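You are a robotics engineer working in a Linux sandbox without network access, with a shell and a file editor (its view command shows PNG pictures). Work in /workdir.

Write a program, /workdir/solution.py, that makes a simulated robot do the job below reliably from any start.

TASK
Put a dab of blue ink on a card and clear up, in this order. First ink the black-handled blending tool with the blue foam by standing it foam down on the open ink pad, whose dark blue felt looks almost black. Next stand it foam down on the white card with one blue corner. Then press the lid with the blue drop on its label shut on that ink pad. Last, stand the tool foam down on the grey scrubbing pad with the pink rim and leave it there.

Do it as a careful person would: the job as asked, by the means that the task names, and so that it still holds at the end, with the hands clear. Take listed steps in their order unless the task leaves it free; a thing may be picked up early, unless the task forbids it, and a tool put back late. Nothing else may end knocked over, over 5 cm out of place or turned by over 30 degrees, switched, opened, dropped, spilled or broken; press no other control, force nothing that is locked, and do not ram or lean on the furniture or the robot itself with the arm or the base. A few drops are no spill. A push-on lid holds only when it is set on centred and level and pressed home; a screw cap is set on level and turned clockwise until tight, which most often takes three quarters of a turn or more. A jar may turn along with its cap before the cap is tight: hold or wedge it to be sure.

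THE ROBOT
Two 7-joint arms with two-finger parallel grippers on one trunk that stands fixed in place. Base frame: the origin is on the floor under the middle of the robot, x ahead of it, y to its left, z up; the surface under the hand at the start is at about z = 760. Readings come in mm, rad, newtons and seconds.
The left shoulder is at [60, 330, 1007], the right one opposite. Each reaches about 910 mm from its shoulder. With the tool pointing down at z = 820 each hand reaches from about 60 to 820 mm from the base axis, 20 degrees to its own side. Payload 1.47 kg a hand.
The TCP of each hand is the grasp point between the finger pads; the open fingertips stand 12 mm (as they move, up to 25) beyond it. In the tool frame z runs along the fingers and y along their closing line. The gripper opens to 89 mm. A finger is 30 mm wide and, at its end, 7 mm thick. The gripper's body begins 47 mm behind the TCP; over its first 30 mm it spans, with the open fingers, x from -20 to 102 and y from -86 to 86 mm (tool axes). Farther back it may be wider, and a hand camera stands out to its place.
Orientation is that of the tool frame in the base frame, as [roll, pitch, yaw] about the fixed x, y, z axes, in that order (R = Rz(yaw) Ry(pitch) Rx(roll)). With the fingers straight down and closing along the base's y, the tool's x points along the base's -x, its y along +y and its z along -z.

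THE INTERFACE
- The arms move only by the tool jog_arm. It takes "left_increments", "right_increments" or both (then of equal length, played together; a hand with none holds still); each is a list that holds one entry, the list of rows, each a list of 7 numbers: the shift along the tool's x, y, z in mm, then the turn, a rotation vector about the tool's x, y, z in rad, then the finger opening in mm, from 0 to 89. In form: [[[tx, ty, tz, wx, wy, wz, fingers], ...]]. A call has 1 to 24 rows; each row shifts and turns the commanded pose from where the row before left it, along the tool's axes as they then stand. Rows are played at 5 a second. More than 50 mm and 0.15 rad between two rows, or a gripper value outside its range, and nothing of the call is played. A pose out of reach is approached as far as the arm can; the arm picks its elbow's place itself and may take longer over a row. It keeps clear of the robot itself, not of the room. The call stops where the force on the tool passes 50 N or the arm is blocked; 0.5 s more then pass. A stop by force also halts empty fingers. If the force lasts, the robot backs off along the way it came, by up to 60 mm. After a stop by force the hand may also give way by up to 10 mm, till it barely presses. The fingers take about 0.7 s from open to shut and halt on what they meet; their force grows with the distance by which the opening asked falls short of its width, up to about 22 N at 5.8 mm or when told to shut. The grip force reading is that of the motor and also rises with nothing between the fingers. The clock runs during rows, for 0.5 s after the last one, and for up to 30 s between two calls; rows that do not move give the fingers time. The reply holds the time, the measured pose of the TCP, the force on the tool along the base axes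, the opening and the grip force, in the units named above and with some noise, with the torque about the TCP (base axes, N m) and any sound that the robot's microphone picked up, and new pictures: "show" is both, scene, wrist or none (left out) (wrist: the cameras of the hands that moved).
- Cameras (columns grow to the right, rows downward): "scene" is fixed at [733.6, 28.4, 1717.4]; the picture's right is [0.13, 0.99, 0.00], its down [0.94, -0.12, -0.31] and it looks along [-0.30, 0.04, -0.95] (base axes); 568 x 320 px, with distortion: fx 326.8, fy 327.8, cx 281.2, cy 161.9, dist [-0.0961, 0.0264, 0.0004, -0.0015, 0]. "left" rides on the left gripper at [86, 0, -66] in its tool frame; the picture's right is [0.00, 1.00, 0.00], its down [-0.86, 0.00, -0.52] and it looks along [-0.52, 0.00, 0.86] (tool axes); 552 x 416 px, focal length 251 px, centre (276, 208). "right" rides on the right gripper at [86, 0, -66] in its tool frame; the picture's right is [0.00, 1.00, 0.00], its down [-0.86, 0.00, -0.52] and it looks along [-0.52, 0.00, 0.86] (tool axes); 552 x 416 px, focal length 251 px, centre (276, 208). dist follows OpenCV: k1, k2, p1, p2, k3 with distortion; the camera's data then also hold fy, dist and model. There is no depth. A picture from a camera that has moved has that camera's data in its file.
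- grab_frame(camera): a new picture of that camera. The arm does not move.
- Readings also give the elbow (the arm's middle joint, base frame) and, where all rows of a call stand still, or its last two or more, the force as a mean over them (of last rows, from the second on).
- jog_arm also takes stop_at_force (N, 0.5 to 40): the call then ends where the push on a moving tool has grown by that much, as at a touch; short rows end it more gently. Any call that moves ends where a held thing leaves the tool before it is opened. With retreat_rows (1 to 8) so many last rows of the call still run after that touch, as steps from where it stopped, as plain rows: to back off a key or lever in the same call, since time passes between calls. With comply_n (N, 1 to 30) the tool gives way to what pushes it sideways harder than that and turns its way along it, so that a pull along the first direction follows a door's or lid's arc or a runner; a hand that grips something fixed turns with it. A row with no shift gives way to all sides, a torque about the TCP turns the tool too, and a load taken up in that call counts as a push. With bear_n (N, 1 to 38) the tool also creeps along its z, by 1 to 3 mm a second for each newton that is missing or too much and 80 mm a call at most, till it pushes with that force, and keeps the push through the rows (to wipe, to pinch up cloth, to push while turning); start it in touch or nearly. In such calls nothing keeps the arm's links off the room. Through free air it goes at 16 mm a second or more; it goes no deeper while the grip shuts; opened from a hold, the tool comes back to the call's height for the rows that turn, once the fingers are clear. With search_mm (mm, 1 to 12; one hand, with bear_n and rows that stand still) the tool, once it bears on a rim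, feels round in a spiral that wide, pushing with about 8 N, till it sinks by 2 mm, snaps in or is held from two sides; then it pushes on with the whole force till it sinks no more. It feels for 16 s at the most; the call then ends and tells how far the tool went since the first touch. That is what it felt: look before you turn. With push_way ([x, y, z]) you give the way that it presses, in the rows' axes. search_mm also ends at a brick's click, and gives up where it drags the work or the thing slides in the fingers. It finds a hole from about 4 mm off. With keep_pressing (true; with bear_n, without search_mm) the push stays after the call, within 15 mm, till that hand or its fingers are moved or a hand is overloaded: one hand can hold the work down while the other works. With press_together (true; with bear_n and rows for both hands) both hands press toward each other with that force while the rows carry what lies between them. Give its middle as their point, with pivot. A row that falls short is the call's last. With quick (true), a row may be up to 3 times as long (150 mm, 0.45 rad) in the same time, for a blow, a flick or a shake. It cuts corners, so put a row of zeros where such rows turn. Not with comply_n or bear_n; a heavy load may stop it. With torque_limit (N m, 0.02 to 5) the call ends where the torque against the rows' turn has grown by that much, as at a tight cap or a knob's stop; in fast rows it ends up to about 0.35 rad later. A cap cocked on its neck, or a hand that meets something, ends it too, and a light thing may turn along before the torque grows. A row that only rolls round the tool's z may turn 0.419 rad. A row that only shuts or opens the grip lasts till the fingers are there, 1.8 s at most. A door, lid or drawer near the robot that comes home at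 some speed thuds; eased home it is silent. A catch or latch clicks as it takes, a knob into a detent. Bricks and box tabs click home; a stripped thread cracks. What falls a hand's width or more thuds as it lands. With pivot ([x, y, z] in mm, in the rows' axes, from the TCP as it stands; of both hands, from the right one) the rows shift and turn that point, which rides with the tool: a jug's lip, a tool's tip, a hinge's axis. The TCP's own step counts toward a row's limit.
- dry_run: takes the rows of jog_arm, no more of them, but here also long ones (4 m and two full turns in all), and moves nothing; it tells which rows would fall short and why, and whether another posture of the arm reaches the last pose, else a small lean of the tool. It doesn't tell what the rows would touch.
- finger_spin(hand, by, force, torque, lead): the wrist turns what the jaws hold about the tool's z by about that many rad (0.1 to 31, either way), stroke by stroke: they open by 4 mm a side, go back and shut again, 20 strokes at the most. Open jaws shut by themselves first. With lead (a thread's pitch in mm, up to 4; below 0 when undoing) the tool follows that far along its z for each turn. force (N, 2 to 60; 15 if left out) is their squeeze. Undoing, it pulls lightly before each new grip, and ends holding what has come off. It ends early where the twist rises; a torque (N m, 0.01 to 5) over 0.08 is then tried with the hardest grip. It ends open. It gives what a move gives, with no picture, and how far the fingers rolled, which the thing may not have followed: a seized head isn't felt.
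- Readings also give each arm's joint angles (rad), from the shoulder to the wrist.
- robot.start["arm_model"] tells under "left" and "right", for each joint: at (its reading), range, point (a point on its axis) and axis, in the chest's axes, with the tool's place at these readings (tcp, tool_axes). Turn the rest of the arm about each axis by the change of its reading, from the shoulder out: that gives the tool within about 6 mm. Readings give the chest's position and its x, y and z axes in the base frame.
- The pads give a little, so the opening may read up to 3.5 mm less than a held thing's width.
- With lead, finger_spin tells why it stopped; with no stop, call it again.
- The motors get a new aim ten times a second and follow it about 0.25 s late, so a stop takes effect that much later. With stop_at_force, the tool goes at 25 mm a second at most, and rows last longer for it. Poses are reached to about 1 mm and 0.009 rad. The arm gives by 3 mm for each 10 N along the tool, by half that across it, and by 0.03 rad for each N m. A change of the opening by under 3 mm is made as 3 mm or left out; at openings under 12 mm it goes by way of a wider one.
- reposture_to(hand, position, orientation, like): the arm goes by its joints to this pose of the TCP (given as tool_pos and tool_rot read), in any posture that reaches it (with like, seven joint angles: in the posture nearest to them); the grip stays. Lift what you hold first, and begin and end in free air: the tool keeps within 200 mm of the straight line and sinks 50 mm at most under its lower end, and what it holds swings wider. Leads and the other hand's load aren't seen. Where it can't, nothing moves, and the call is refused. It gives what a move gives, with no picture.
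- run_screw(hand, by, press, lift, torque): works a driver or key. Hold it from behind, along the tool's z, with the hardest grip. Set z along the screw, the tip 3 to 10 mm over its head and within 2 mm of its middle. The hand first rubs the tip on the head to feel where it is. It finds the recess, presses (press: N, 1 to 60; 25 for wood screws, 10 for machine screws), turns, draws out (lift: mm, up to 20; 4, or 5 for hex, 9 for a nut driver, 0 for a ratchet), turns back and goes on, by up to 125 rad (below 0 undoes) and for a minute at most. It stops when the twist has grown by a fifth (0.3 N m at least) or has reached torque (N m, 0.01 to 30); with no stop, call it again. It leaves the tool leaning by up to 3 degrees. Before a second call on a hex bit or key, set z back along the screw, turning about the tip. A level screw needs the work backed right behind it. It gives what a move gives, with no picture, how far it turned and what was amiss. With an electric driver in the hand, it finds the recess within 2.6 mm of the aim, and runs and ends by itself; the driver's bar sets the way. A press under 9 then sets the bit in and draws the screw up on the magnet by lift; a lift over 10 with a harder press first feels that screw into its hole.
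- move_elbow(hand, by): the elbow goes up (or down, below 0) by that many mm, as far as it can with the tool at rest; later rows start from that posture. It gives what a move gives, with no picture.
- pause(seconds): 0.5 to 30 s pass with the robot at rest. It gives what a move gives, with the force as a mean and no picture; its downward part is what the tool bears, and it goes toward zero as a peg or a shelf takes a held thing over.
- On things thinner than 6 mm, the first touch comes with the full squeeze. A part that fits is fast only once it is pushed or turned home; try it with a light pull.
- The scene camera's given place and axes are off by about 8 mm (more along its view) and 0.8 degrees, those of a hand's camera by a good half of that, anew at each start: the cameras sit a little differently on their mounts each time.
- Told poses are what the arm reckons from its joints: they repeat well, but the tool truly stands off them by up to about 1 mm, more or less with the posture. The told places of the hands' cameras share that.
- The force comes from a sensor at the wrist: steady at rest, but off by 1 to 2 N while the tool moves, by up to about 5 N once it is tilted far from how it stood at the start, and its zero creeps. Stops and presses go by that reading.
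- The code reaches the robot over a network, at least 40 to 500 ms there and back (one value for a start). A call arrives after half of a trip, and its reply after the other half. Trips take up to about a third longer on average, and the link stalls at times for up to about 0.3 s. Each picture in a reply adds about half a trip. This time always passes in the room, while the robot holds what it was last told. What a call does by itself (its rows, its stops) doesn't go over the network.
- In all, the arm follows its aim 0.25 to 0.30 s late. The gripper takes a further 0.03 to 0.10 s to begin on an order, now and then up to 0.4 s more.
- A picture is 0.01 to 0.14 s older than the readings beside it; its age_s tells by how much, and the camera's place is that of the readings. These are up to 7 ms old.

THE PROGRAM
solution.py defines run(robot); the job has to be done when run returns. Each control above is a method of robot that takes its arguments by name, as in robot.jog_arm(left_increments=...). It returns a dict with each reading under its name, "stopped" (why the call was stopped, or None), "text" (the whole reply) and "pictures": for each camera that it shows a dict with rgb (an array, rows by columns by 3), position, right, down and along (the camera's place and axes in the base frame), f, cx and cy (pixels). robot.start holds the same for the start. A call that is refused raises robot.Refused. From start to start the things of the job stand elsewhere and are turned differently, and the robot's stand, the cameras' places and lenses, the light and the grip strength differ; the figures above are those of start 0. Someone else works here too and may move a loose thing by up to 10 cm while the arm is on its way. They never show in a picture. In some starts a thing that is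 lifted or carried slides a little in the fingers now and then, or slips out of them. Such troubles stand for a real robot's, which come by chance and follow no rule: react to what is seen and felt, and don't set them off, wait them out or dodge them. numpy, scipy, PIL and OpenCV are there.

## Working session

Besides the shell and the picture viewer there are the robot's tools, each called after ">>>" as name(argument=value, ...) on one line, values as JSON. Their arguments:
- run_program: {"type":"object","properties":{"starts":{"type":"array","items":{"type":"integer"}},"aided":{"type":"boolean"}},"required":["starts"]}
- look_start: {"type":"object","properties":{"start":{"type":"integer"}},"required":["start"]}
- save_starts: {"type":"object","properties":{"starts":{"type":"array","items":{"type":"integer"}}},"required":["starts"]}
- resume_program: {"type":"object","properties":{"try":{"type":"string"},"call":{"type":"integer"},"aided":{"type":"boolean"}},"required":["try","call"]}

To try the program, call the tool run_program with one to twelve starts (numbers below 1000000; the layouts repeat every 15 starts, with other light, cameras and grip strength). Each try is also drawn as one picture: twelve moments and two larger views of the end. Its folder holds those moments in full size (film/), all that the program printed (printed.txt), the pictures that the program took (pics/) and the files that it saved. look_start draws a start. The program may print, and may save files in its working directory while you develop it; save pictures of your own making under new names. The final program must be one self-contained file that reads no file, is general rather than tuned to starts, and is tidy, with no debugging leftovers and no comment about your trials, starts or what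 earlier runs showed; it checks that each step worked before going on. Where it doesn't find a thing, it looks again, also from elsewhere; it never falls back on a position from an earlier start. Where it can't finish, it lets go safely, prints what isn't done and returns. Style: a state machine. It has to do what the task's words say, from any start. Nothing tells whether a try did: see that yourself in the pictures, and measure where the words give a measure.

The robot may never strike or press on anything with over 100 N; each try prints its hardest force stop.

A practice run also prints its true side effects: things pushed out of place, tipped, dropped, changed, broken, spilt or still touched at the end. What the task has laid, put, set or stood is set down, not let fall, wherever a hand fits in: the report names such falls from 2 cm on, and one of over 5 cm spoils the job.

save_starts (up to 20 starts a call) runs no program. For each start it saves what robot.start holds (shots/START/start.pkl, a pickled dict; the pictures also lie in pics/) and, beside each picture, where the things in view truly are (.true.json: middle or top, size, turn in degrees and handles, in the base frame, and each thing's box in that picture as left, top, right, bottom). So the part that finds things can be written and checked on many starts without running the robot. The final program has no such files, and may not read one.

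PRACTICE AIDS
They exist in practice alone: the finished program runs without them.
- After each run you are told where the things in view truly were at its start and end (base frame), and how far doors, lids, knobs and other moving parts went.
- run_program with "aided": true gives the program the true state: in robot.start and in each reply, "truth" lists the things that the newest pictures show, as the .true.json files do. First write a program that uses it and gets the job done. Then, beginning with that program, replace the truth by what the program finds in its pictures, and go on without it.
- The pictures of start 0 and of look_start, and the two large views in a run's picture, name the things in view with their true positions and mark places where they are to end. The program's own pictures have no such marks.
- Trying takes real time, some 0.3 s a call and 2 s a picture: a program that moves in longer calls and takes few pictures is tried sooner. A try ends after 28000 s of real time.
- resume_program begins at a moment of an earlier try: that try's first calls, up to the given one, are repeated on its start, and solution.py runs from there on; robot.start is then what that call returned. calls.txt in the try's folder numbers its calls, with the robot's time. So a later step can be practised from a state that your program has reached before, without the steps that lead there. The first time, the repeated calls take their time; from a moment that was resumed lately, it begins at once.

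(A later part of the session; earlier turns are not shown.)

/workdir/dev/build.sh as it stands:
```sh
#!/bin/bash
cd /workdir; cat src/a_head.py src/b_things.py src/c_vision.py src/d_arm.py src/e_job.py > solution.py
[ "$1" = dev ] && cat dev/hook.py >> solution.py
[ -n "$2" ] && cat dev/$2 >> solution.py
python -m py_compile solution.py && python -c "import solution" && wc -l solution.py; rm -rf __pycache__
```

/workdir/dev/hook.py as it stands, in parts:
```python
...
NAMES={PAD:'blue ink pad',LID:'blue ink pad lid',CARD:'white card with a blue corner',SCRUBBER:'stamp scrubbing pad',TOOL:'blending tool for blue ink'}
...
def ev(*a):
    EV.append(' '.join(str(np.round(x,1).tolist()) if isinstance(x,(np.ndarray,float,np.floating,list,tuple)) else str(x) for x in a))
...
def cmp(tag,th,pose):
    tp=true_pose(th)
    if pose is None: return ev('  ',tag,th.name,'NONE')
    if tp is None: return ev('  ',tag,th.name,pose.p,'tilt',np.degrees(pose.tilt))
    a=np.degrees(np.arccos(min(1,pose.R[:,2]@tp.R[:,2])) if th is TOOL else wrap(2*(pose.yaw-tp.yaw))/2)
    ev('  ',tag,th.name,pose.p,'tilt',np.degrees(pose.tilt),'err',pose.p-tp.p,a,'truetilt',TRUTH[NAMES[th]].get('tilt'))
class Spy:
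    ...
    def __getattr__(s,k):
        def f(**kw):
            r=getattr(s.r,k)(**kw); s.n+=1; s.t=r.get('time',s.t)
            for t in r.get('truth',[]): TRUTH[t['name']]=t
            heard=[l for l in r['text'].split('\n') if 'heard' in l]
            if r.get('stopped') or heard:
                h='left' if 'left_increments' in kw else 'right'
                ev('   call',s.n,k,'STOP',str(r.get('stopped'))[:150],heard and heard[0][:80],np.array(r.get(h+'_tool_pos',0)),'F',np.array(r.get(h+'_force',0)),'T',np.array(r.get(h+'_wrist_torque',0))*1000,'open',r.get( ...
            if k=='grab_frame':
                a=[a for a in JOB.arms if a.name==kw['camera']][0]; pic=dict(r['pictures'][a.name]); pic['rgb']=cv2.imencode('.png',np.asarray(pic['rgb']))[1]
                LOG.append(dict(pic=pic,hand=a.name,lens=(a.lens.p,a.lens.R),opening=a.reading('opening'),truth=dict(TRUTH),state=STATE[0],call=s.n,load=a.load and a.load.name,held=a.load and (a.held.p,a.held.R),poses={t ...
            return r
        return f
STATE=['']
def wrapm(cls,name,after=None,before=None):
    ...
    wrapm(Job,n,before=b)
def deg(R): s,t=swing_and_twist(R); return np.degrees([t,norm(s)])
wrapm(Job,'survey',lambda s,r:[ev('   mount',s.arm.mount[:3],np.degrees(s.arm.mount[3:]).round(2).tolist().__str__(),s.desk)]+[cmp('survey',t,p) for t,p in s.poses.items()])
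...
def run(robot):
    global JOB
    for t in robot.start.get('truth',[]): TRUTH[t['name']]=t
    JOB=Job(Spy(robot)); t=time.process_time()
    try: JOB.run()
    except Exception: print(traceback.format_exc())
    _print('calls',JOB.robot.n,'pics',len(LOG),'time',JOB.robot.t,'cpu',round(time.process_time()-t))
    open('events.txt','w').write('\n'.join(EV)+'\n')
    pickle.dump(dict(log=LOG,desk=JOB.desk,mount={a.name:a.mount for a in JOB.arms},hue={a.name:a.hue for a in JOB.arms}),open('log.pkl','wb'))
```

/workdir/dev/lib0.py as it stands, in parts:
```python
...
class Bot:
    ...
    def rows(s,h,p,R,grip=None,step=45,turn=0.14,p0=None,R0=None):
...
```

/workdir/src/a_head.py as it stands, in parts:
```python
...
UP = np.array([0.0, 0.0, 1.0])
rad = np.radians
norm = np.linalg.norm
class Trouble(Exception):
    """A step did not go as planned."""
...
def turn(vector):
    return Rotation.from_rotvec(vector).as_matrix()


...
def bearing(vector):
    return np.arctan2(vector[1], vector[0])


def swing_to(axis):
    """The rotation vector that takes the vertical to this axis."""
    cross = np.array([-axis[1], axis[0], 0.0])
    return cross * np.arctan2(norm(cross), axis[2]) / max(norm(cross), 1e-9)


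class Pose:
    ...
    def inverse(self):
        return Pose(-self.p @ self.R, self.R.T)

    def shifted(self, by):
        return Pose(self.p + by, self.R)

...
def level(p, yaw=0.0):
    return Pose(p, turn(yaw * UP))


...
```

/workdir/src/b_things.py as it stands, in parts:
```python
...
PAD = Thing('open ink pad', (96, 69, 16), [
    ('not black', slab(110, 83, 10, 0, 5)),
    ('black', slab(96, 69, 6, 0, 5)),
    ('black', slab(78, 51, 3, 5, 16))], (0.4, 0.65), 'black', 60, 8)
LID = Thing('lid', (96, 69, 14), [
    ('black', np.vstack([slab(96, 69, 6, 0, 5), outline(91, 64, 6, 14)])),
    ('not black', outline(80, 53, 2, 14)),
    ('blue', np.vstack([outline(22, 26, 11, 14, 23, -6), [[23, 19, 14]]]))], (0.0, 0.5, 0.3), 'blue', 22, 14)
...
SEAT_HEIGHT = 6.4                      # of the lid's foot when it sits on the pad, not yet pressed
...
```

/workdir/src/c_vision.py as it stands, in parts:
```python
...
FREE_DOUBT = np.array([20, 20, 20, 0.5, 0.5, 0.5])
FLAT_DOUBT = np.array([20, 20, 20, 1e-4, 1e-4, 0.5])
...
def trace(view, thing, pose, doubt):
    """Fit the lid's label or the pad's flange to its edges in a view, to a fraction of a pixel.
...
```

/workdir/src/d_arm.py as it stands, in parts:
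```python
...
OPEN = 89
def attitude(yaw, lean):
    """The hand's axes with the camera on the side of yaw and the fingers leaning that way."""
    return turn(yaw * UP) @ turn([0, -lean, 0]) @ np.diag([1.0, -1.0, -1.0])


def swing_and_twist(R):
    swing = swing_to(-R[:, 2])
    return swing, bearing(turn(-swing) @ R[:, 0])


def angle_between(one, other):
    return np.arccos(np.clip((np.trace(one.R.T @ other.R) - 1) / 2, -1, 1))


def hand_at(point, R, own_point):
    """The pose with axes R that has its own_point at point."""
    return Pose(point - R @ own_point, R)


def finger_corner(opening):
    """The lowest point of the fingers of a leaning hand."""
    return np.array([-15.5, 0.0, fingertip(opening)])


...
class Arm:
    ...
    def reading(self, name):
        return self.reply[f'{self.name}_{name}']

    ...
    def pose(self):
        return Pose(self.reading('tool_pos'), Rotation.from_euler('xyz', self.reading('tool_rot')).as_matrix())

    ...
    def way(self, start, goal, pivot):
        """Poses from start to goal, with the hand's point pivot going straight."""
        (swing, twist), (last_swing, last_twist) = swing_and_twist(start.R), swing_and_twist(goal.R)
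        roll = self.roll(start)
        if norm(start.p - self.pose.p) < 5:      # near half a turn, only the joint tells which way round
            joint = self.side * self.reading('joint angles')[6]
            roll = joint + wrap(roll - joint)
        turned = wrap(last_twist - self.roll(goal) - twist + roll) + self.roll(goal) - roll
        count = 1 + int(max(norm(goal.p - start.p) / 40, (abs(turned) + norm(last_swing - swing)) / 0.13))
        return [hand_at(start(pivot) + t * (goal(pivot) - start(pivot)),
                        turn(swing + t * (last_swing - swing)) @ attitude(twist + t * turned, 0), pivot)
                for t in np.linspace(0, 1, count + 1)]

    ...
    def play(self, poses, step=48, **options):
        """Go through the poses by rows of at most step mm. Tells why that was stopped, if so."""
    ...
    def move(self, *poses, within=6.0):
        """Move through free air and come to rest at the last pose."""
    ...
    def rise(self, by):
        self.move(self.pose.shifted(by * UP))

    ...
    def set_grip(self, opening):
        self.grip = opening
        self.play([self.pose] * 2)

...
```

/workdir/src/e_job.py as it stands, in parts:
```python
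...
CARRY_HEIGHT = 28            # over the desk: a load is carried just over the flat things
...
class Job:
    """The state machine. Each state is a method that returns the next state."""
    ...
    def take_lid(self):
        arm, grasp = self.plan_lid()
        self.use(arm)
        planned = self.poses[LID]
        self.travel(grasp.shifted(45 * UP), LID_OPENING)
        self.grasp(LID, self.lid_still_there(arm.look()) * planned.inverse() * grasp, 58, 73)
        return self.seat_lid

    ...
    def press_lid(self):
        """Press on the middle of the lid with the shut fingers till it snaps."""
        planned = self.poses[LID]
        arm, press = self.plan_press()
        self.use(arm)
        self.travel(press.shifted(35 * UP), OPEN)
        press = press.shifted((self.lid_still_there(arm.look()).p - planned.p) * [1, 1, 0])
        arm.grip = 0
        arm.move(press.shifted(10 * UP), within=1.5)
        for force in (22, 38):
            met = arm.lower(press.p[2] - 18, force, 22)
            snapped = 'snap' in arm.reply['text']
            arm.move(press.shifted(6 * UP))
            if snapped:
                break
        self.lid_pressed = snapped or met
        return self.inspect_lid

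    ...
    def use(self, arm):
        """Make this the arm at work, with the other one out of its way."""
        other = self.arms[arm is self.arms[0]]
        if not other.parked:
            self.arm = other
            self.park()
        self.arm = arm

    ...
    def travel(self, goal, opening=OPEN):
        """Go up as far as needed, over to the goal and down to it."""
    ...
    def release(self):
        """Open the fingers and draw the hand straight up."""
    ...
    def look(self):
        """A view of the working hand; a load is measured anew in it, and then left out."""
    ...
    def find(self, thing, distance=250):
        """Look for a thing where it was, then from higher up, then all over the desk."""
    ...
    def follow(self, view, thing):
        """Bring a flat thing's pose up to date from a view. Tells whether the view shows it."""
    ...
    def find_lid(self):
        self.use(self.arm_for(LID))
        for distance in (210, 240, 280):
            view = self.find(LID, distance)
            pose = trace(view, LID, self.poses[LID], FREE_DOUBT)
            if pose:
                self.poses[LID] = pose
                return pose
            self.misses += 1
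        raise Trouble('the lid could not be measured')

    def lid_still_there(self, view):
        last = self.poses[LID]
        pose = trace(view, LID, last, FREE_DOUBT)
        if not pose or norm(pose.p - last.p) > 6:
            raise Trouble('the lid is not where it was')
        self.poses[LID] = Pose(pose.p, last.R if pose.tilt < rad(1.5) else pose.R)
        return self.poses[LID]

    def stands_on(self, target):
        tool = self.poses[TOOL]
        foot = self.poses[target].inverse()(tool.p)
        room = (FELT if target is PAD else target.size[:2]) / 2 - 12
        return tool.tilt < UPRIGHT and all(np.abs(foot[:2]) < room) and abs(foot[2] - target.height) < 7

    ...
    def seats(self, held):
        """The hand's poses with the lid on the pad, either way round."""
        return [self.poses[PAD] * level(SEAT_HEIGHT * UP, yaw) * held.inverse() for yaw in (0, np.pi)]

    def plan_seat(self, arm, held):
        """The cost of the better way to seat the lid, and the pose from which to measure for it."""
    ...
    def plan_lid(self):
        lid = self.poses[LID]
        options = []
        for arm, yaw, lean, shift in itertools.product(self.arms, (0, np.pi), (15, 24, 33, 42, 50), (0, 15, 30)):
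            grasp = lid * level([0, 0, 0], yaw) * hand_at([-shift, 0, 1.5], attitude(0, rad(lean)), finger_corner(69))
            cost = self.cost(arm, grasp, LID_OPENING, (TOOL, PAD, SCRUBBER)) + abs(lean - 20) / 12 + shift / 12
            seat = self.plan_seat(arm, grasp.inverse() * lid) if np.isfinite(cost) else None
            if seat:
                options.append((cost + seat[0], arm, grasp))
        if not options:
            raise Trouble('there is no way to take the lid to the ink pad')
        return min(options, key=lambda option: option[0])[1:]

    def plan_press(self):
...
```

```bash
cd /workdir; cat > dev/ev.sh <<'E'
#!/bin/bash
# ev.sh RUN FROMPATTERN N
sed -n "/$2/,\$p" /workdir/runs/$1/events.txt | sed 's/jog_arm STOP stopped in row [0-9]* ([a-z ]*): the force on the tool changed.*along as t*h*/touch/; s/blending tool/tool/; s/open ink pad/pad/; s/ \[\] / /' | cut -c1-170 | head -${3:-60}
E
chmod +x dev/ev.sh; for s in 3 4; do echo == $s; dev/ev.sh 012_start$s inspect_lid 48; done; ls runs/012_start7
```

```text
== 3
inspect_lid l call 71 t 154.2 pic 23
   traced lid [784.5, 153.3, 760.6] tilt 0.6 err [0.5, 2.3, 0.6] -0.3 truetilt 0
take_lid l call 74 t 158.6 pic 24
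   before grasp lid [785.3, 153.3, 760.6] tilt 0.6 err [1.3, 2.3, 0.6] -0.3 truetilt 0
   gripped left 62.4 yaw,lean [-64.2, 23.4] off [2.4, 0.8, 7.1]
seat_lid l call 80 t 170.1 pic 25
   in hand lid [580.3, 103.6, 788.6] tilt 1.5 err [0.3, 2.6, 0.6] 0.4 truetilt 1
      slid [0.4, -1.9, 1.1] [-1.0, 0.8, -0.8]
   follow pad [645.5, 120.8, 760.0] tilt 0.0 err [0.5, 1.8, 0.0] 0.4 truetilt 0
   call 87 touch [652.3, 122.3, 804.4] F [-0.6, 0.3, 0.6] T [-40.0, -30.0, -20.0] open 62.4
   release at [646.1, 120.6, 771.6] tilt 0.1 yaw,lean [16.7, 23.3] F [-0.6, 0.3, 0.6] rel pad [0.25, -0.5, 11.58]
inspect_lid l call 89 t 184.5 pic 26
   traced lid [647.2, 121.7, 769.3] tilt 4.6 err [0.2, 1.7, 1.3] -0.5 truetilt 3
take_lid l call 91 t 188.1 pic 27
   before grasp lid [647.4, 122.3, 768.9] tilt 3.3 err [0.4, 2.3, 0.9] -0.3 truetilt 3
   gripped left 66.4 yaw,lean [16.7, 20.7] off [0.9, 0.4, 4.4]
seat_lid l call 97 t 198.9 pic 28
   in hand lid [579.3, 100.0, 789.1] tilt 4.1 err [0.3, 3.0, 0.1] 0.3 truetilt 5
      slid [-0.6, 1.3, -1.7] [3.8, -0.4, 1.4]
   follow pad [646.2, 121.3, 760.0] tilt 0.0 err [0.2, 2.3, 0.0] 0.0 truetilt 0
   call 105 touch [653.2, 127.7, 799.1] F [-0.4, 0.1, 0.8] T [-60.0, -30.0, -10.0] open 66.4
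   release at [646.3, 122.0, 771.2] tilt 0.1 yaw,lean [18.0, 24.9] F [-0.4, 0.1, 0.8] rel pad [0.16, 0.25, 11.17]
inspect_lid l call 107 t 212.2 pic 29
   traced lid [647.2, 123.1, 771.6] tilt 7.1 err [-0.8, 1.1, 0.6] -0.2 truetilt 6
take_lid l call 109 t 215.0 pic 30
   before grasp lid [647.9, 123.8, 770.8] tilt 6.0 err [-0.1, 1.8, -0.2] -0.1 truetilt 6
   gripped left 66.4 yaw,lean [18.1, 21.3] off [1.4, -0.4, 3.5]
seat_lid l call 115 t 225.5 pic 31
   in hand lid [581.4, 101.3, 789.3] tilt 6.5 err [0.4, 3.3, 0.3] 0.5 truetilt 7
      slid [-0.1, 2.3, -0.4] [5.1, 3.4, 2.2]
   follow pad [648.4, 121.1, 760.0] tilt 0.0 err [1.4, 2.1, 0.0] -0.2 truetilt 0
   call 121 touch [656.3, 126.4, 795.8] F [-0.8, -0.1, 1.2] T [10.0, -40.0, 10.0] open 66.4
   release at [648.3, 119.9, 768.5] tilt 0.2 yaw,lean [18.2, 21.1] F [-0.8, -0.1, 1.2] rel pad [0.33, -1.14, 8.47]
inspect_lid l call 123 t 236.9 pic 32
   traced lid [648.8, 121.2, 769.3] tilt 4.4 err [-0.2, 2.2, 1.3] -0.5 truetilt 3
take_lid l call 125 t 239.7 pic 33
   before grasp lid [649.4, 121.7, 769.0] tilt 3.5 err [0.4, 2.7, 1.0] -0.4 truetilt 3
   gripped left 62.4 yaw,lean [16.6, 20.5] off [2.0, -2.0, 7.5]
seat_lid l call 131 t 250.8 pic 34
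   in hand lid [583.3, 100.2, 787.5] tilt 1.0 err [1.3, 2.2, 0.5] 0.3 truetilt 0
      slid [-0.1, 3.2, 0.7] [-1.1, 0.5, -0.8]
   follow pad [646.8, 120.7, 760.0] tilt 0.0 err [0.8, 1.7, 0.0] -0.1 truetilt 0
   call 138 touch [654.6, 122.3, 801.9] F [-0.6, -0.2, 1.2] T [30.0, -50.0, 10.0] open 62.4
   release at [647.3, 120.3, 768.8] tilt 0.1 yaw,lean [16.1, 23.7] F [-0.6, -0.2, 1.2] rel pad [0.08, -0.81, 8.8]
inspect_lid l call 140 t 262.8 pic 35
   traced lid [647.9, 121.5, 769.2] tilt 4.4 err [-0.1, 1.5, 1.2] 0.3 truetilt 3
take_lid l call 142 t 265.9 pic 36
   before grasp lid [648.4, 121.9, 769.0] tilt 3.5 err [0.4, 1.9, 1.0] 0.4 truetilt 3
== 4
inspect_lid r call 70 t 149.6 pic 22
   traced lid [834.2, 100.7, 760.6] tilt 0.7 err [0.2, -0.3, 0.6] -0.1 truetilt 0
take_lid r call 73 t 153.7 pic 23
   before grasp lid [835.0, 101.1, 760.2] tilt 0.7 err [1.0, 0.1, 0.2] -0.1 truetilt 0
   gripped left 68.9 yaw,lean [-64.1, 41.3] off [0.0, 0.2, -0.2]
seat_lid l call 81 t 172.7 pic 24
   call 83 jog_arm STOP stopped in row 21 (left hand): the held thing left the tool; the commanded pose is now the measured one [692.4, 8.8, 826.6] F [-0.2, 0.0, 0.0] T [
>>> seat_lid: the lid slipped out of the fingers
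recover l call 84 t 180.3 pic 24
   release at [687.6, 8.3, 801.2] tilt 13.5 yaw,lean [31.1, 30.1] F [-0.2, -0.2, -0.1] rel pad [-30.24, -16.86, 41.17]
inspect_lid l call 86 t 182.9 pic 24
   traced lid [693.8, 14.6, 770.6] tilt 12.9 err [0.8, 1.6, 0.6] -0.5 truetilt 14
take_lid l call 88 t 185.7 pic 25
   before grasp lid [693.5, 14.4, 770.5] tilt 14.2 err [0.5, 1.4, 0.5] -0.5 truetilt 14
   gripped right 62.6 yaw,lean [22.5, 37.3] off [2.2, -0.0, 7.5]
seat_lid r call 94 t 202.3 pic 26
   in hand lid [652.2, -11.6, 786.5] tilt 0.7 err [0.2, 0.4, -0.5] -0.3 truetilt 0
      slid [1.4, -0.9, 3.0] [0.1, 0.8, 0.3]
   follow pad [690.3, 44.6, 760.0] tilt 0.0 err [0.3, -0.4, 0.0] -0.0 truetilt 0
   call 99 jog_arm STOP stopped in row 4 (right hand): the held thing left the tool; the commanded pose is now the measured one [683.4, 35.5, 822.9] F [-0.3, 0.3, 0.2] T 
>>> seat_lid: the lid slipped out of the fingers
recover r call 100 t 210.2 pic 27
   release at [690.0, 45.7, 787.5] tilt 0.3 yaw,lean [57.2, 32.3] F [-0.6, 0.3, 0.3] rel pad [-0.14, 0.66, 27.53]
inspect_lid r call 102 t 213.0 pic 27
   traced lid [685.3, 50.5, 772.5] tilt 10.3 err [1.3, -1.5, 0.5] -0.2 truetilt 11
take_lid r call 104 t 216.8 pic 28
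   before grasp lid [685.5, 51.0, 772.0] tilt 10.3 err [1.5, -1.0, -0.0] -0.1 truetilt 11
   gripped right 68.9 yaw,lean [54.2, 24.0] off [0.5, 0.3, 0.6]
seat_lid r call 109 t 226.6 pic 29
   in hand lid [652.9, -13.5, 787.1] tilt 0.6 err [-0.1, -0.5, 0.1] -0.2 truetilt 1
      slid [-0.5, 0.5, 0.1] [-0.7, -0.0, -0.3]
   follow pad [690.6, 44.6, 760.0] tilt 0.0 err [-0.4, -0.4, 0.0] -0.3 truetilt 0
   release at [692.1, 45.6, 765.5] tilt 0.1 yaw,lean [56.9, 24.1] F [-0.6, 0.6, 2.8] rel pad [1.09, -0.78, 5.47]
inspect_lid r call 117 t 238.1 pic 30
   traced lid [691.4, 45.4, 766.6] tilt 0.4 err [0.4, -0.6, 0.6] -0.2 truetilt 0
press_lid r call 119 t 241.9 pic 31
inspect_lid r call 131 t 264.6 pic 32
   traced lid [686.2, 42.9, 766.7] tilt 0.7 err [0.2, -0.1, 0.7] -0.1 truetilt 0
press_lid r call 134 t 269.2 pic 33
   call 141 jog_arm STOP None heard: snap [692.3, 48.0, 812.1] F [-0.2, 0.6, -0.1] T [-60.0, -30.0, -30.0] open 0.0
inspect_lid r call 145 t 290.8 pic 34
   traced lid [682.0, 39.9, 766.7] tilt 0.6 err [-0.0, -0.1, 0.7] 0.3 truetilt 0
press_lid r call 148 t 295.4 pic 35
inspect_lid r call 159 t 316.9 pic 36
   traced lid [678.0, 37.7, 766.8] tilt 0.7 err [0.0, -0.3, 0.8] 0.3 truetilt 0
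press_lid r call 162 t 321.5 pic 37
inspect_lid r call 173 t 342.9 pic 38
   traced lid [673.6, 36.7, 766.8] tilt 0.6 err [0.6, -0.3, 0.8] 0.4 truetilt 0
calls.txt
film
film.png
pics
printed.txt
solution.py
```

```bash
cd /workdir && sed -n 76,82p runs/012_start3/calls.txt | cut -c1-250; for s in 5 6; do echo == $s; dev/ev.sh 012_start$s inspect_lid 30; done; ls runs/012_start7/pics | wc -l; du -sh runs; df -h /workdir | tail -1
```

```text
76 163.9 s jog_arm
77 164.0 s grab_frame
78 165.5 s jog_arm
79 168.7 s jog_arm
80 170.1 s jog_arm
81 171.3 s jog_arm
82 172.5 s jog_arm
== 5
inspect_lid l call 71 t 172.7 pic 23
   traced lid [785.2, 149.8, 759.8] tilt 0.4 err [1.2, -1.2, -0.2] -0.3 truetilt 0
take_lid l call 74 t 177.9 pic 24
   before grasp lid [784.8, 149.6, 759.3] tilt 0.4 err [0.8, -1.4, -0.7] -0.3 truetilt 0
   gripped left 68.8 yaw,lean [-64.3, 23.8] off [0.8, 0.5, 0.2]
seat_lid l call 80 t 191.3 pic 25
   in hand lid [541.9, 169.4, 787.5] tilt 0.3 err [0.9, -1.6, -1.5] 0.3 truetilt 0
      slid [-1.2, -1.7, -0.3] [-0.3, 0.3, -0.2]
   follow pad [588.1, 118.2, 760.0] tilt 0.0 err [0.1, -0.8, 0.0] 0.4 truetilt 0
   call 86 touch [593.2, 111.6, 792.7] F [-0.1, -0.3, 0.9] T [60.0, 0.0, 10.0] open 68.8
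   release at [588.9, 117.9, 767.3] tilt 0.5 yaw,lean [-47.8, 24.0] F [-0.1, -0.3, 0.9] rel pad [-0.05, -0.21, 7.28]
inspect_lid l call 88 t 206.1 pic 26
   traced lid [589.1, 116.6, 768.3] tilt 3.9 err [0.1, -0.4, 0.3] 0.3 truetilt 3
take_lid l call 90 t 209.0 pic 27
   before grasp lid [589.2, 116.2, 767.9] tilt 3.0 err [0.2, -0.8, -0.1] 0.3 truetilt 3
   gripped left 68.8 yaw,lean [-47.7, 21.0] off [0.6, 0.1, 0.5]
seat_lid l call 96 t 221.7 pic 28
   in hand lid [541.9, 169.9, 787.9] tilt 0.9 err [0.9, -1.1, -1.1] 0.0 truetilt 1
      slid [-1.9, -1.4, -0.2] [0.6, -0.4, 0.1]
   follow pad [588.7, 118.4, 760.0] tilt 0.0 err [0.7, -0.6, 0.0] 0.4 truetilt 0
   call 102 touch [594.4, 111.2, 793.5] F [-0.2, -0.5, 0.6] T [70.0, -40.0, 30.0] open 68.8
   release at [589.3, 117.8, 767.3] tilt 0.3 yaw,lean [-48.1, 24.7] F [-0.2, -0.5, 0.6] rel pad [-0.31, -0.2, 7.31]
inspect_lid l call 104 t 235.1 pic 29
   traced lid [589.7, 116.4, 768.3] tilt 3.6 err [0.7, -0.6, 0.3] -0.1 truetilt 3
take_lid l call 106 t 238.0 pic 30
   before grasp lid [589.7, 116.2, 768.0] tilt 2.9 err [0.7, -0.8, 0.0] -0.2 truetilt 3
   gripped left 68.8 yaw,lean [-48.1, 21.1] off [0.2, 0.0, 0.8]
seat_lid l call 112 t 250.7 pic 31
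   in hand lid [542.8, 170.8, 787.4] tilt 0.7 err [0.8, -1.2, -0.6] -0.4 truetilt 1
      slid [-1.6, -1.1, -0.3] [0.5, -0.4, 0.1]
== 6
inspect_lid r call 74 t 163.6 pic 24
   traced lid [784.3, 150.3, 760.5] tilt 0.7 err [0.3, -0.7, 0.5] -0.2 truetilt 0
take_lid l call 78 t 174.9 pic 25
   before grasp lid [784.4, 149.8, 760.2] tilt 0.7 err [0.4, -1.2, 0.2] -0.2 truetilt 0
   gripped left 62.4 yaw,lean [-64.2, 23.3] off [1.9, 0.7, 7.9]
seat_lid l call 84 t 186.9 pic 26
   in hand lid [571.8, 148.4, 787.0] tilt 1.3 err [-0.2, -1.6, -0.0] -0.2 truetilt 1
      slid [-0.5, -2.6, 0.5] [-0.5, 1.1, -0.6]
   follow pad [609.2, 89.7, 760.0] tilt 0.0 err [0.2, -1.3, 0.0] -0.4 truetilt 0
   call 92 touch [612.5, 82.9, 804.3] F [-0.2, -0.3, 1.3] T [60.0, -40.0, 30.0] open 62.4
   release at [609.3, 89.7, 770.9] tilt 0.1 yaw,lean [-56.9, 23.2] F [-0.2, -0.3, 1.3] rel pad [0.33, -0.27, 10.89]
inspect_lid l call 94 t 201.8 pic 27
   traced lid [609.3, 89.7, 767.4] tilt 0.8 err [0.3, -1.3, 1.4] -0.1 truetilt 0
press_lid l call 96 t 204.7 pic 28
   call 101 touch [611.4, 87.3, 803.7] F [0.0, -0.7, 2.1] T [20.0, 20.0, 10.0] open 0.0
   call 102 jog_arm STOP None heard: snap [609.2, 89.9, 811.0] F [0.3, -0.2, -0.3] T [30.0, 40.0, 0.0] open 0.0
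inspect_lid l call 106 t 225.9 pic 29
   traced lid [608.1, 90.1, 767.7] tilt 0.7 err [0.1, -0.9, 1.7] -0.3 truetilt 0
press_lid l call 109 t 230.0 pic 30
   call 113 touch [610.9, 88.1, 804.0] F [-0.1, -0.2, 1.9] T [-70.0, 10.0, 10.0] open 0.0
inspect_lid l call 118 t 249.8 pic 31
   traced lid [609.0, 89.8, 767.7] tilt 0.9 err [-0.0, -0.2, 1.7] -0.1 truetilt 0
press_lid l call 121 t 253.9 pic 32
   call 125 touch [611.4, 88.2, 804.0] F [0.1, -0.3, 1.2] T [-30.0, 80.0, 10.0] open 0.0
inspect_lid l call 130 t 274.2 pic 33
   traced lid [610.6, 88.7, 767.6] tilt 1.1 err [-0.4, -1.3, 1.6] 0.4 truetilt 0
press_lid l call 133 t 278.2 pic 34
   call 137 touch [612.5, 87.6, 803.6] F [0.2, 0.1, 1.9] T [10.0, 110.0, 0.0] open 0.0
inspect_lid l call 142 t 297.9 pic 35
   traced lid [610.8, 87.8, 767.6] tilt 1.2 err [-0.2, -1.2, 1.6] 0.5 truetilt 0
4792
2.0G	runs
/dev/vda        252G  3.4G   78G   5% /
```

```bash
cd /workdir && rm -rf runs/012_start7/pics runs/012_start4/pics runs/012_start6/pics && python - <<'E'
p='dev/hook.py'; s=open(p).read()
s=s.replace("""            heard=[l""","""            if s.n>520: raise KeyboardInterrupt
            if k=='jog_arm':
                h='left' if 'left_increments' in kw else 'right'; rows=kw[h+'_increments'][0]
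                CALLS.append(f"{s.n} {STATE[0]} {h[0]} rows {len(rows)} {kw.get('stop_at_force','')} grip {rows[-1][6]} goal {GOAL[0].p.round(1).tolist()} off {(r[h+'_tool_pos']-GOAL[0].p).round(1).tolist()} F {r[h+'_force']} T {r[h+'_wrist_torque']} open {r[h+'_opening']} gf {r[h+'_grasp_force']} q {r[h+'_joint angles']} t {s.t} {str(r['stopped'])[:60]}")
            heard=[l""")
s=s.replace("STATE=['']","STATE=['']; CALLS=[]; GOAL=[None]")
s=s.replace("def deg(R)","wrapm(Arm,'play',None,lambda s,poses,*a,**k:GOAL.__setitem__(0,poses[-1]))\ndef deg(R)")
s=s.replace("except Exception: print","except BaseException: print")
s=s.replace("    open('events.txt'","    open('moves.txt','w').write('\\n'.join(CALLS)+'\\n')\n    open('events.txt'")
open(p,'w').write(s)

p='src/d_arm.py'; s=open(p).read()
s=s.replace("""def swing_and_twist(R):
    swing = swing_to(-R[:, 2])
    return swing, bearing(turn(-swing) @ R[:, 0])
""","""def swing_and_twist(R):
    \"\"\"The hand's axes as a swing away from straight down, followed by a twist about the vertical.\"\"\"
    swing = swing_to(-R[:, 2])
    twist = bearing(turn(-swing) @ R[:, 0])
    return turn(-twist * UP) @ swing, twist
""")
s=s.replace("turn(swing + t * (last_swing - swing)) @ attitude(twist + t * turned, 0), pivot)","turn((twist + t * turned) * UP) @ turn(swing + t * (last_swing - swing)) @ attitude(0, 0), pivot)")
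open(p,'w').write(s)

p='src/e_job.py'; s=open(p).read()
s=s.replace("""        self.lid_pressed = snapped or met
        return self.inspect_lid""","""        self.lid_pressed = snapped or met
        return self.next_step""")
open(p,'w').write(s)
E
cat > dev/x_press.py <<'E'
def press_lid(self):
    STATE[0]='press'
    planned = self.poses[LID]
    arm, press = self.plan_press()
    self.use(arm)
    self.travel(press.shifted(35 * UP), OPEN)
    press = press.shifted((self.lid_still_there(arm.look()).p - planned.p) * [1, 1, 0])
    ev('press',arm.name,press.p,deg(press.R))
    arm.grip = 0
    arm.move(press.shifted(3 * UP), within=1.5)
    for dz in [-2]*11+[2]*11:
        r=self.robot.jog_arm(**{arm.name+'_increments':[[list(press.R.T@(dz*UP))+[0,0,0,0],[0]*7,[0]*7]]}); arm.reply=r
        ev(dz,arm.pose.p-press.p,arm.reading('force'),deg(arm.pose.R),[l for l in r['text'].split('\n') if 'heard' in l].__str__())
    arm.rise(40); arm.set_grip(89); arm.look(); ev(str(TRUTH[NAMES[LID]]))
    return None
Job.press_lid=press_lid
E
dev/build.sh dev x_press.py
```

```text
1308 solution.py
```

>>> run_program(starts=[6,4], aided=true)

```text
start 6: the program ran to its end; ended at 241 s after 126 calls; force stops 0; side effects: none; picture: runs/013_start6/film.png
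truly, at the start (base frame, mm): blending tool for blue ink middle [703.0, -106.0, 773.0], turned -84.0 degrees; blue ink pad middle [609.0, 91.0, 768.0], turned 123.0 degrees; white card with a blue corner middle [689.0, -24.0, 761.0], its own corners [[620.0, 31.0, 760.0], [619.0, -77.0, 760.0], [759.0, -78.0, 760.0], [759.0, 30.0, 760.0]], 100% lying open; stamp scrubbing pad middle [486.0, -268.0, 767.0], turned -133.0 degrees; ink roller middle [667.0, -470.0, 767.0], turned -90.0 degrees; blue foam pad middle [742.0, -101.0, 779.0], turned -84.0 degrees; rubber roller middle [734.0, -470.0, 776.0], turned to 1.8 degrees (shut 0.0, open 360.0); blue ink pad lid middle [784.0, 151.0, 767.0], turned -64.0 degrees; rubber stamp middle [905.0, -300.0, 772.0], turned -76.0 degrees; black ink pad lid middle [904.0, -165.0, 772.0], turned -106.0 degrees; craft heat tool middle [696.0, -585.0, 785.0], turned -90.0 degrees; black ink pad middle [904.0, -165.0, 768.0], turned -106.0 degrees; heat tool switch middle [755.0, -586.0, 815.0], turned to -12.0 degrees (shut -12.0, open 12.0); star stamp middle [905.0, -390.0, 772.0], turned -117.0 degrees; cream card middle [670.0, 465.0, 761.0], its own corners [[602.0, 521.0, 760.0], [598.0, 413.0, 760.0], [738.0, 408.0, 760.0], [742.0, 516.0, 760.0]], 100% lying open; flower stamp middle [905.0, -470.0, 772.0], turned -80.0 degrees
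truly, at the end (base frame, mm): blending tool for blue ink middle [703.0, -28.0, 803.0], turned -154.0 degrees; blue ink pad middle [609.0, 91.0, 768.0], turned 123.0 degrees; white card with a blue corner middle [689.0, -24.0, 760.0], its own corners [[620.0, 31.0, 760.0], [619.0, -77.0, 760.0], [759.0, -78.0, 760.0], [759.0, 30.0, 760.0]], 100% lying open; stamp scrubbing pad middle [486.0, -268.0, 767.0], turned -133.0 degrees; blue ink pad lid middle [609.0, 91.0, 772.0], turned -57.0 degrees; yellow ink pad lid middle [904.0, 82.0, 772.0], turned -97.0 degrees; red ink pad lid middle [900.0, 205.0, 772.0], turned -79.0 degrees; teal ink pad lid middle [900.0, -40.0, 772.0], turned -87.0 degrees; white gift tag blank middle [835.0, 330.0, 761.0], its own corners [[796.0, 361.0, 760.0], [790.0, 307.0, 760.0], [875.0, 299.0, 760.0], [880.0, 352.0, 760.0]], 100% lying open; embosser lever middle [667.0, -790.0, 875.0], turned to -0.0 degrees (shut 0.0, open 33.0); ink roller middle [667.0, -470.0, 767.0], turned -90.0 degrees; craft heat tool middle [696.0, -585.0, 785.0], turned -90.0 degrees; blending tool for yellow ink middle [995.0, 100.0, 802.0], turned -90.0 degrees; cream card middle [670.0, 465.0, 761.0], its own corners [[602.0, 521.0, 760.0], [598.0, 413.0, 760.0], [738.0, 408.0, 760.0], [742.0, 516.0, 760.0]], 100% lying open; black ink pad lid middle [904.0, -165.0, 772.0], turned -106.0 degrees; heat tool switch middle [755.0, -586.0, 815.0], turned to -12.0 degrees (shut -12.0, open 12.0)
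truly, parts that move: rubber roller turns from 0 (shut) to 360 (open) degrees: 1.8 at the start, 1.8 to 1.8 on the way, 1.8 at the end; heat tool switch turns from -12 (shut) to 12 (open) degrees: -12 at the start, -12 to -12 on the way, -12 at the end; embosser lever turns from 0 (shut) to 33 (open) degrees: -0 at the start, -0 to -0 on the way, -0 at the end; embosser die slides from 0 (shut) to 8 (open) mm: -0 at the start, -0 to -0 on the way, -0 at the end; stamping platform lid turns from 0 (shut) to 171 (open) degrees: -0.5 at the start, -0.5 to -0.5 on the way, -0.5 at the end
Done: stand the tool on the ink pad
Done: stand the tool on the card
Not done: press the lid shut on the ink pad
Not done: leave the tool on the scrubbing pad
calls 126 pics 31 time 240.6 cpu 14

start 4: the program ran to its end; ended at 227 s after 125 calls; force stops 0; side effects: none; picture: runs/013_start4/film.png
truly, at the start (base frame, mm): blending tool for blue ink middle [753.0, -156.0, 773.0], turned -84.0 degrees; blue ink pad middle [690.0, 43.0, 768.0], turned -124.0 degrees; white card with a blue corner middle [739.0, -74.0, 761.0], its own corners [[670.0, -19.0, 760.0], [669.0, -127.0, 760.0], [809.0, -128.0, 760.0], [809.0, -20.0, 760.0]], 100% lying open; stamp scrubbing pad middle [655.0, -255.0, 767.0], turned -171.0 degrees; blue foam pad middle [791.0, -151.0, 779.0], turned -84.0 degrees
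truly, at the end (base frame, mm): blending tool for blue ink middle [747.0, -96.0, 803.0], turned -165.0 degrees; blue ink pad middle [690.0, 43.0, 768.0], turned -124.0 degrees; white card with a blue corner middle [739.0, -74.0, 760.0], its own corners [[670.0, -19.0, 760.0], [669.0, -127.0, 760.0], [809.0, -128.0, 760.0], [809.0, -20.0, 760.0]], 100% lying open; stamp scrubbing pad middle [655.0, -255.0, 767.0], turned -171.0 degrees; blue ink pad lid middle [690.0, 43.0, 772.0], turned 56.0 degrees; blue foam pad middle [747.0, -96.0, 764.0], turned -165.0 degrees; yellow ink pad lid middle [954.0, 32.0, 772.0], turned -97.0 degrees; red ink pad lid middle [950.0, 155.0, 772.0], turned -79.0 degrees; red ink pad middle [950.0, 155.0, 768.0], turned -79.0 degrees; teal ink pad lid middle [950.0, -90.0, 772.0], turned -87.0 degrees; white gift tag blank middle [885.0, 280.0, 761.0], its own corners [[846.0, 311.0, 760.0], [840.0, 257.0, 760.0], [925.0, 249.0, 760.0], [930.0, 302.0, 760.0]], 100% lying open; blending tool for yellow ink middle [1045.0, 50.0, 802.0], turned -90.0 degrees; black ink pad lid middle [954.0, -215.0, 772.0], turned -106.0 degrees; blending tool for red ink middle [1045.0, 160.0, 802.0], turned -90.0 degrees; cream card middle [720.0, 415.0, 761.0], its own corners [[652.0, 471.0, 760.0], [648.0, 363.0, 760.0], [788.0, 358.0, 760.0], [792.0, 466.0, 760.0]], 100% lying open; kraft gift tag blank middle [882.0, 370.0, 761.0], its own corners [[837.0, 393.0, 760.0], [842.0, 339.0, 760.0], [927.0, 347.0, 760.0], [922.0, 400.0, 760.0]], 100% lying open
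truly, parts that move: rubber roller turns from 0 (shut) to 360 (open) degrees: 1.8 at the start, 1.8 to 1.8 on the way, 1.8 at the end; heat tool switch turns from -12 (shut) to 12 (open) degrees: -12 at the start, -12 to -12 on the way, -12 at the end; stamping platform lid turns from 0 (shut) to 171 (open) degrees: -0.5 at the start, -0.5 to -0.5 on the way, -0.5 at the end
Done: stand the tool on the ink pad
Done: stand the tool on the card
Not done: press the lid shut on the ink pad
Not done: leave the tool on the scrubbing pad
calls 125 pics 28 time 227.0 cpu 14
```

```bash
cd /workdir && for s in 6 4; do echo == $s; dev/ev.sh 013_start$s inspect_lid 70 | cut -c1-330; done; grep take_lid runs/013_start6/moves.txt | head -7 | cut -c1-190
```

```text
== 6
inspect_lid r call 76 t 162.7 pic 25
   traced lid [784.4, 150.5, 761.0] tilt 0.9 err [0.4, -0.5, 1.0] -0.3 truetilt 0
take_lid l call 80 t 173.9 pic 26
   before grasp lid [784.5, 150.1, 760.5] tilt 0.9 err [0.5, -0.9, 0.5] -0.3 truetilt 0
   gripped left 68.9 yaw,lean [-64.4, 23.2] off [0.4, 0.3, 0.7]
seat_lid l call 86 t 185.5 pic 27
   in hand lid [570.9, 149.6, 788.1] tilt 1.4 err [-0.1, -1.4, 0.1] 0.4 truetilt 1
      slid [-1.0, -1.2, -0.3] [-0.6, 1.1, -0.3]
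   follow pad [609.2, 90.7, 760.0] tilt 0.0 err [0.2, -0.3, 0.0] -0.8 truetilt 0
   call 93 touch [612.9, 83.1, 796.3] F [-0.1, 0.3, 1.5] T [20.0, 10.0, -10.0] open 68.9
   release at [609.4, 90.3, 770.6] tilt 0.2 yaw,lean [-57.1, 22.8] F [-0.1, 0.3, 1.5] rel pad [-0.08, -0.28, 10.63]
inspect_lid l call 95 t 199.4 pic 28
   traced lid [609.1, 90.5, 766.9] tilt 0.9 err [0.1, -0.5, 0.9] -0.1 truetilt 0
press left [610.0, 89.7, 805.4] [-20.0, 0.0]
-2 [-0.2, -0.1, 0.7] [0.4, 0.2, 0.0] [-19.8, 0.1] []
-2 [-0.2, -0.1, -0.9] [0.2, -0.2, 0.6] [-19.8, 0.1] []
-2 [0.1, -0.4, -1.0] [0.1, 0.3, 3.4] [-19.8, 0.1] []
-2 [0.2, -0.6, -1.1] [-0.5, 0.6, 6.2] [-19.8, 0.2] []
-2 [0.4, -0.8, -1.2] [-1.6, 1.5, 9.4] [-19.8, 0.3] []
-2 [0.6, -1.0, -1.3] [-2.7, 2.4, 12.8] [-19.8, 0.3] []
-2 [1.2, -1.5, -1.2] [-3.6, 2.7, 16.4] [-19.8, 0.3] []
-2 [1.4, -1.6, -1.3] [-3.9, 3.1, 19.0] [-19.8, 0.4] []
   call 110 jog_arm STOP None heard: snap [611.9, 87.9, 803.2] F [-4.6, 3.7, 21.0] T [100.0, 230.0, -10.0] open 0.0
-2 [1.9, -1.8, -2.2] [-4.6, 3.7, 21.0] [-19.8, 0.4] ['heard: snap']
-2 [2.1, -2.0, -2.2] [-4.5, 3.4, 23.6] [-19.8, 0.5] []
-2 [2.3, -2.2, -2.2] [-5.6, 4.3, 27.0] [-19.9, 0.5] []
2 [2.3, -2.3, -2.2] [-4.5, 3.4, 23.7] [-19.8, 0.5] []
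2 [2.5, -2.4, -2.1] [-3.3, 2.1, 20.4] [-19.8, 0.5] []
2 [2.5, -2.4, -2.1] [0.0, 0.1, 16.1] [-19.9, 0.7] []
2 [2.4, -2.4, -2.0] [1.6, -1.2, 12.9] [-19.9, 0.7] []
2 [2.5, -2.4, -2.0] [1.1, -0.7, 10.0] [-19.9, 0.6] []
2 [2.0, -2.0, -1.9] [2.0, -1.6, 6.9] [-19.9, 0.6] []
2 [0.9, -1.1, -2.1] [1.2, -0.7, 5.0] [-19.9, 0.3] []
2 [0.4, -0.7, -2.1] [0.9, -0.8, 2.5] [-19.8, 0.2] []
2 [-0.4, 0.2, -1.0] [0.1, 0.2, 0.0] [-19.9, 0.1] []
2 [-0.6, 0.1, 1.4] [0.3, -0.2, -0.3] [-19.8, 0.1] []
2 [-0.7, 0.1, 3.4] [0.4, 0.2, 0.1] [-19.8, 0.1] []
{'name': 'blue ink pad lid', 'centre': [609.0, 91.0, 772.0], 'size': [96.0, 69.0, 14.0], 'yaw': -57.0, 'tilt': 0, 'foot_top_z': [765.0, 779.0]}
>>> Not done: press the lid shut on the ink pad
>>> Not done: leave the tool on the scrubbing pad
== 4
inspect_lid r call 72 t 147.4 pic 22
   traced lid [834.4, 100.6, 760.6] tilt 0.7 err [0.4, -0.4, 0.6] -0.2 truetilt 0
take_lid r call 75 t 151.5 pic 23
   before grasp lid [834.8, 101.3, 760.5] tilt 0.7 err [0.8, 0.3, 0.5] -0.2 truetilt 0
   gripped left 68.9 yaw,lean [-64.3, 41.4] off [1.2, 0.4, -0.4]
seat_lid l call 84 t 171.7 pic 24
   in hand lid [651.3, -13.8, 786.3] tilt 0.9 err [0.3, 0.2, 0.3] 0.5 truetilt 1
      slid [-0.5, -1.2, 0.9] [-0.2, 0.8, -0.3]
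   follow pad [690.4, 42.4, 760.0] tilt 0.0 err [0.4, -0.6, 0.0] -0.4 truetilt 0
   call 92 touch [690.0, 42.1, 792.8] F [-0.3, 0.2, 0.4] T [-20.0, -120.0, -110.0] open 68.9
   release at [690.4, 42.8, 766.3] tilt 0.1 yaw,lean [55.7, 41.3] F [-0.3, 0.2, 0.4] rel pad [-0.36, -0.09, 6.34]
inspect_lid l call 94 t 188.4 pic 25
   traced lid [691.0, 43.3, 767.7] tilt 0.7 err [1.0, 0.3, 1.7] -0.0 truetilt 0
press left [692.0, 43.1, 806.2] [-20.0, 0.0]
-2 [-0.8, 0.1, 0.1] [0.3, 0.3, -0.1] [-20.1, 0.3] []
-2 [-0.6, -0.0, -1.5] [0.4, 0.7, 0.7] [-20.1, 0.3] []
-2 [-0.3, -0.2, -1.6] [-0.3, 0.8, 2.9] [-20.1, 0.2] []
-2 [0.3, -0.4, -1.7] [-1.2, 1.1, 5.1] [-20.1, 0.2] []
-2 [0.3, -0.3, -1.7] [-0.9, 0.8, 7.2] [-20.1, 0.2] []
-2 [0.7, -0.7, -1.8] [-2.0, 1.9, 10.0] [-20.1, 0.2] []
-2 [1.3, -0.7, -1.9] [-3.0, 1.7, 12.4] [-20.1, 0.2] []
-2 [1.4, -0.8, -2.0] [-3.2, 2.1, 14.6] [-20.1, 0.3] []
-2 [1.7, -0.9, -2.1] [-4.1, 2.4, 17.1] [-20.1, 0.3] []
-2 [2.3, -1.4, -2.2] [-4.4, 2.8, 18.0] [-20.1, 0.5] []
   call 111 jog_arm STOP None heard: snap [693.8, 41.9, 803.0] F [-4.2, 2.6, 18.9] T [-40.0, 220.0, 10.0] open 0.0
-2 [1.8, -1.2, -3.2] [-4.2, 2.6, 18.9] [-20.1, 0.5] ['heard: snap']
2 [2.3, -1.4, -3.2] [-4.4, 3.1, 17.6] [-20.1, 0.4] []
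2 [2.3, -1.4, -3.1] [-0.7, 1.1, 14.5] [-20.1, 0.6] []
2 [2.3, -1.4, -3.0] [1.0, 0.2, 11.8] [-20.1, 0.6] []
2 [2.3, -1.4, -3.0] [2.4, -0.3, 9.0] [-20.1, 0.6] []
2 [1.6, -1.0, -2.9] [2.3, -0.5, 7.3] [-20.1, 0.4] []
2 [1.4, -1.0, -2.9] [1.7, 0.2, 5.6] [-20.1, 0.3] []
2 [0.6, -0.4, -2.9] [1.4, 0.2, 3.7] [-20.1, 0.2] []
2 [-0.2, 0.1, -2.7] [-0.2, 0.6, 2.8] [-20.1, 0.3] []
2 [-0.4, 0.2, -1.7] [0.3, 0.5, 0.1] [-20.1, 0.3] []
2 [-0.3, -0.0, 0.5] [0.0, 0.4, -0.2] [-20.1, 0.3] []
2 [-0.3, 0.2, 2.3] [0.6, 0.3, -0.2] [-20.1, 0.3] []
{'name': 'blue ink pad lid', 'centre': [690.0, 43.0, 772.0], 'size': [96.0, 69.0, 14.0], 'yaw': 56.0, 'tilt': 0, 'foot_top_z': [765.0, 779.0]}
>>> Not done: press the lid shut on the ink pad
>>> Not done: leave the tool on the scrubbing pad
81 take_lid l rows 3  grip 89.0 goal [744.3, 157.1, 890.3] off [-0.1, 0.2, -0.4] F [0.3, -0.3, 0.4] T [0.04, 0.06, 0.02] open 88.8 gf 0.1 q [2.597, -0.897, -2.105, 1.609, -1.206, 0.675, 0.69
82 take_lid l rows 13  grip 82.0 goal [787.2, 144.3, 830.9] off [0.5, 0.3, 0.2] F [-0.4, -0.1, 0.8] T [0.03, -0.05, 0.02] open 81.9 gf 0.1 q [2.789, -1.347, -1.911, 0.979, -0.965, 1.08, -0.6
84 take_lid l rows 3  grip 82.0 goal [787.2, 143.9, 821.1] off [-0.0, -0.2, 0.1] F [0.0, 0.1, 0.8] T [0.02, 0.01, 0.0] open 81.9 gf 0.0 q [2.791, -1.363, -1.915, 0.981, -0.969, 1.068, -0.641
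85 take_lid l rows 13 4.5 grip 82.0 goal [787.2, 143.7, 785.4] off [-0.3, 0.1, 0.9] F [-0.1, 0.1, 1.3] T [0.04, 0.01, 0.0] open 81.9 gf 0.1 q [2.794, -1.414, -1.937, 0.983, -0.993, 1.019, -0
86 take_lid l rows 2  grip 0.0 goal [786.9, 143.8, 786.3] off [0.7, 0.4, -0.2] F [-0.3, 0.2, 1.0] T [0.02, -0.05, 0.02] open 68.9 gf 27.3 q [2.796, -1.415, -1.937, 0.979, -0.993, 1.019, -0.6
```

```bash
cd /workdir && python - <<'E'
p='src/e_job.py'; s=open(p).read()
s=s.replace("hand_at([-shift, 0, 1.5], attitude(0, rad(lean)), finger_corner(69))","hand_at([-shift, 0, 0], attitude(0, rad(lean)), finger_corner(69))")
s=s.replace("planned.inverse() * grasp, 58, 73)","planned.inverse() * grasp, 67.3, 72)")
s=s.replace("""            pose = trace(view, LID, self.poses[LID], FREE_DOUBT)
            if pose:
                self.poses[LID] = pose
                return pose
""","""            if self.trace_lid(view):
                return self.poses[LID]
""")
a=s.index("    def lid_still_there("); b=s.index("    def stands_on(")
s=s[:a]+'''    def trace_lid(self, view):
        """Bring the lid's pose up to date from a view. Tells whether it is still about where it was."""
        last = self.poses[LID]
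        pose = trace(view, LID, last, FREE_DOUBT)
        if pose and pose.p[2] < self.desk + 2.5:
            pose = level(np.r_[pose.p[:2], self.desk], pose.yaw)
        if pose:
            self.poses[LID] = pose
        return pose is not None and norm((pose.p - last.p)[:2]) < 10

    def lid_still_there(self, view):
        if not self.trace_lid(view):
            raise Trouble('the lid is not where it was')
        return self.poses[LID]

'''+s[b:]
open(p,'w').write(s)
E
cat > dev/x_seat.py <<'E'
def seat_lid(self):
    STATE[0]='seat'
    arm = self.arm
    kin=arm.held
    for _ in range(5):
        plan = self.plan_seat(arm, arm.held)
        self.travel(plan[1])
        view, before = self.look(), self.poses[PAD]
        pad = self.follow(view, PAD) and trace(view, PAD, self.poses[PAD], FLAT_DOUBT)
        cmp('traced',PAD,pad)
        if not pad: self.find(PAD)
        elif norm(pad.p - before.p) < 12: break
    self.poses[PAD] = pad = level(np.r_[pad.p[:2], self.desk], pad.yaw)
    def rest():
        r=self.robot.jog_arm(**{arm.name+'_increments':[[[0]*7]*4]}); arm.reply=r
        return np.array(arm.reading('force')),np.array(arm.reading('wrist_torque'))*1000
    first=True
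    for off in [(0,0),(0,1),(0,-1),(0,2),(0,-2),(0,0),(1,0),(-1,0),(2,0),(-2,0),(2,2),(0,0)]:
        goal = min(self.seats(arm.held), key=lambda seat: angle_between(seat, arm.pose))
        lid=goal*arm.held
        goal=goal.shifted(lid.R@[*off,0])
        if first: arm.move(goal.shifted((CARRY_HEIGHT - SEAT_HEIGHT) * UP), within=2); first=False
        arm.move(goal.shifted(9 * UP), within=0.6)
        F0,T0=rest(); at=lid.inverse()((arm.pose*arm.held).p)
        arm.play([goal.shifted(0.5*UP)],step=2)
        F,T=rest(); F=F-F0; T=T-T0
        now=arm.pose*arm.held
        Tl=T+np.cross(arm.pose.p-now([0,0,5]),F); Tl=now.R.T@Tl; Fl=now.R.T@F
        h=arm.held; n=len(EV); self.look(); del EV[n:]
        d=h.inverse()*arm.held
        ev(str(off),'hover',at,'down',lid.inverse()(now.p),'F',Fl,'cop',np.array([-Tl[1],Tl[0]])/max(Fl[2],1),'dheld',d.p,np.degrees(Rotation.from_matrix(d.R).as_rotvec()),'true z',TRUTH[NAMES[LID]]['centre'][2]-7,TRUTH[NAMES[LID]]['tilt'],TRUTH[NAMES[PAD]]['centre'][:2])
        arm.play([goal.shifted(9*UP)],step=3); 
    self.release()
    return None
Job.seat_lid=seat_lid
_ns=Job.next_step
def ns(self):
    if self.todo[0] is PAD: self.todo[:2]=[]
    return _ns(self)
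Job.next_step=ns
E
dev/build.sh dev x_seat.py
```

```text
1337 solution.py
```

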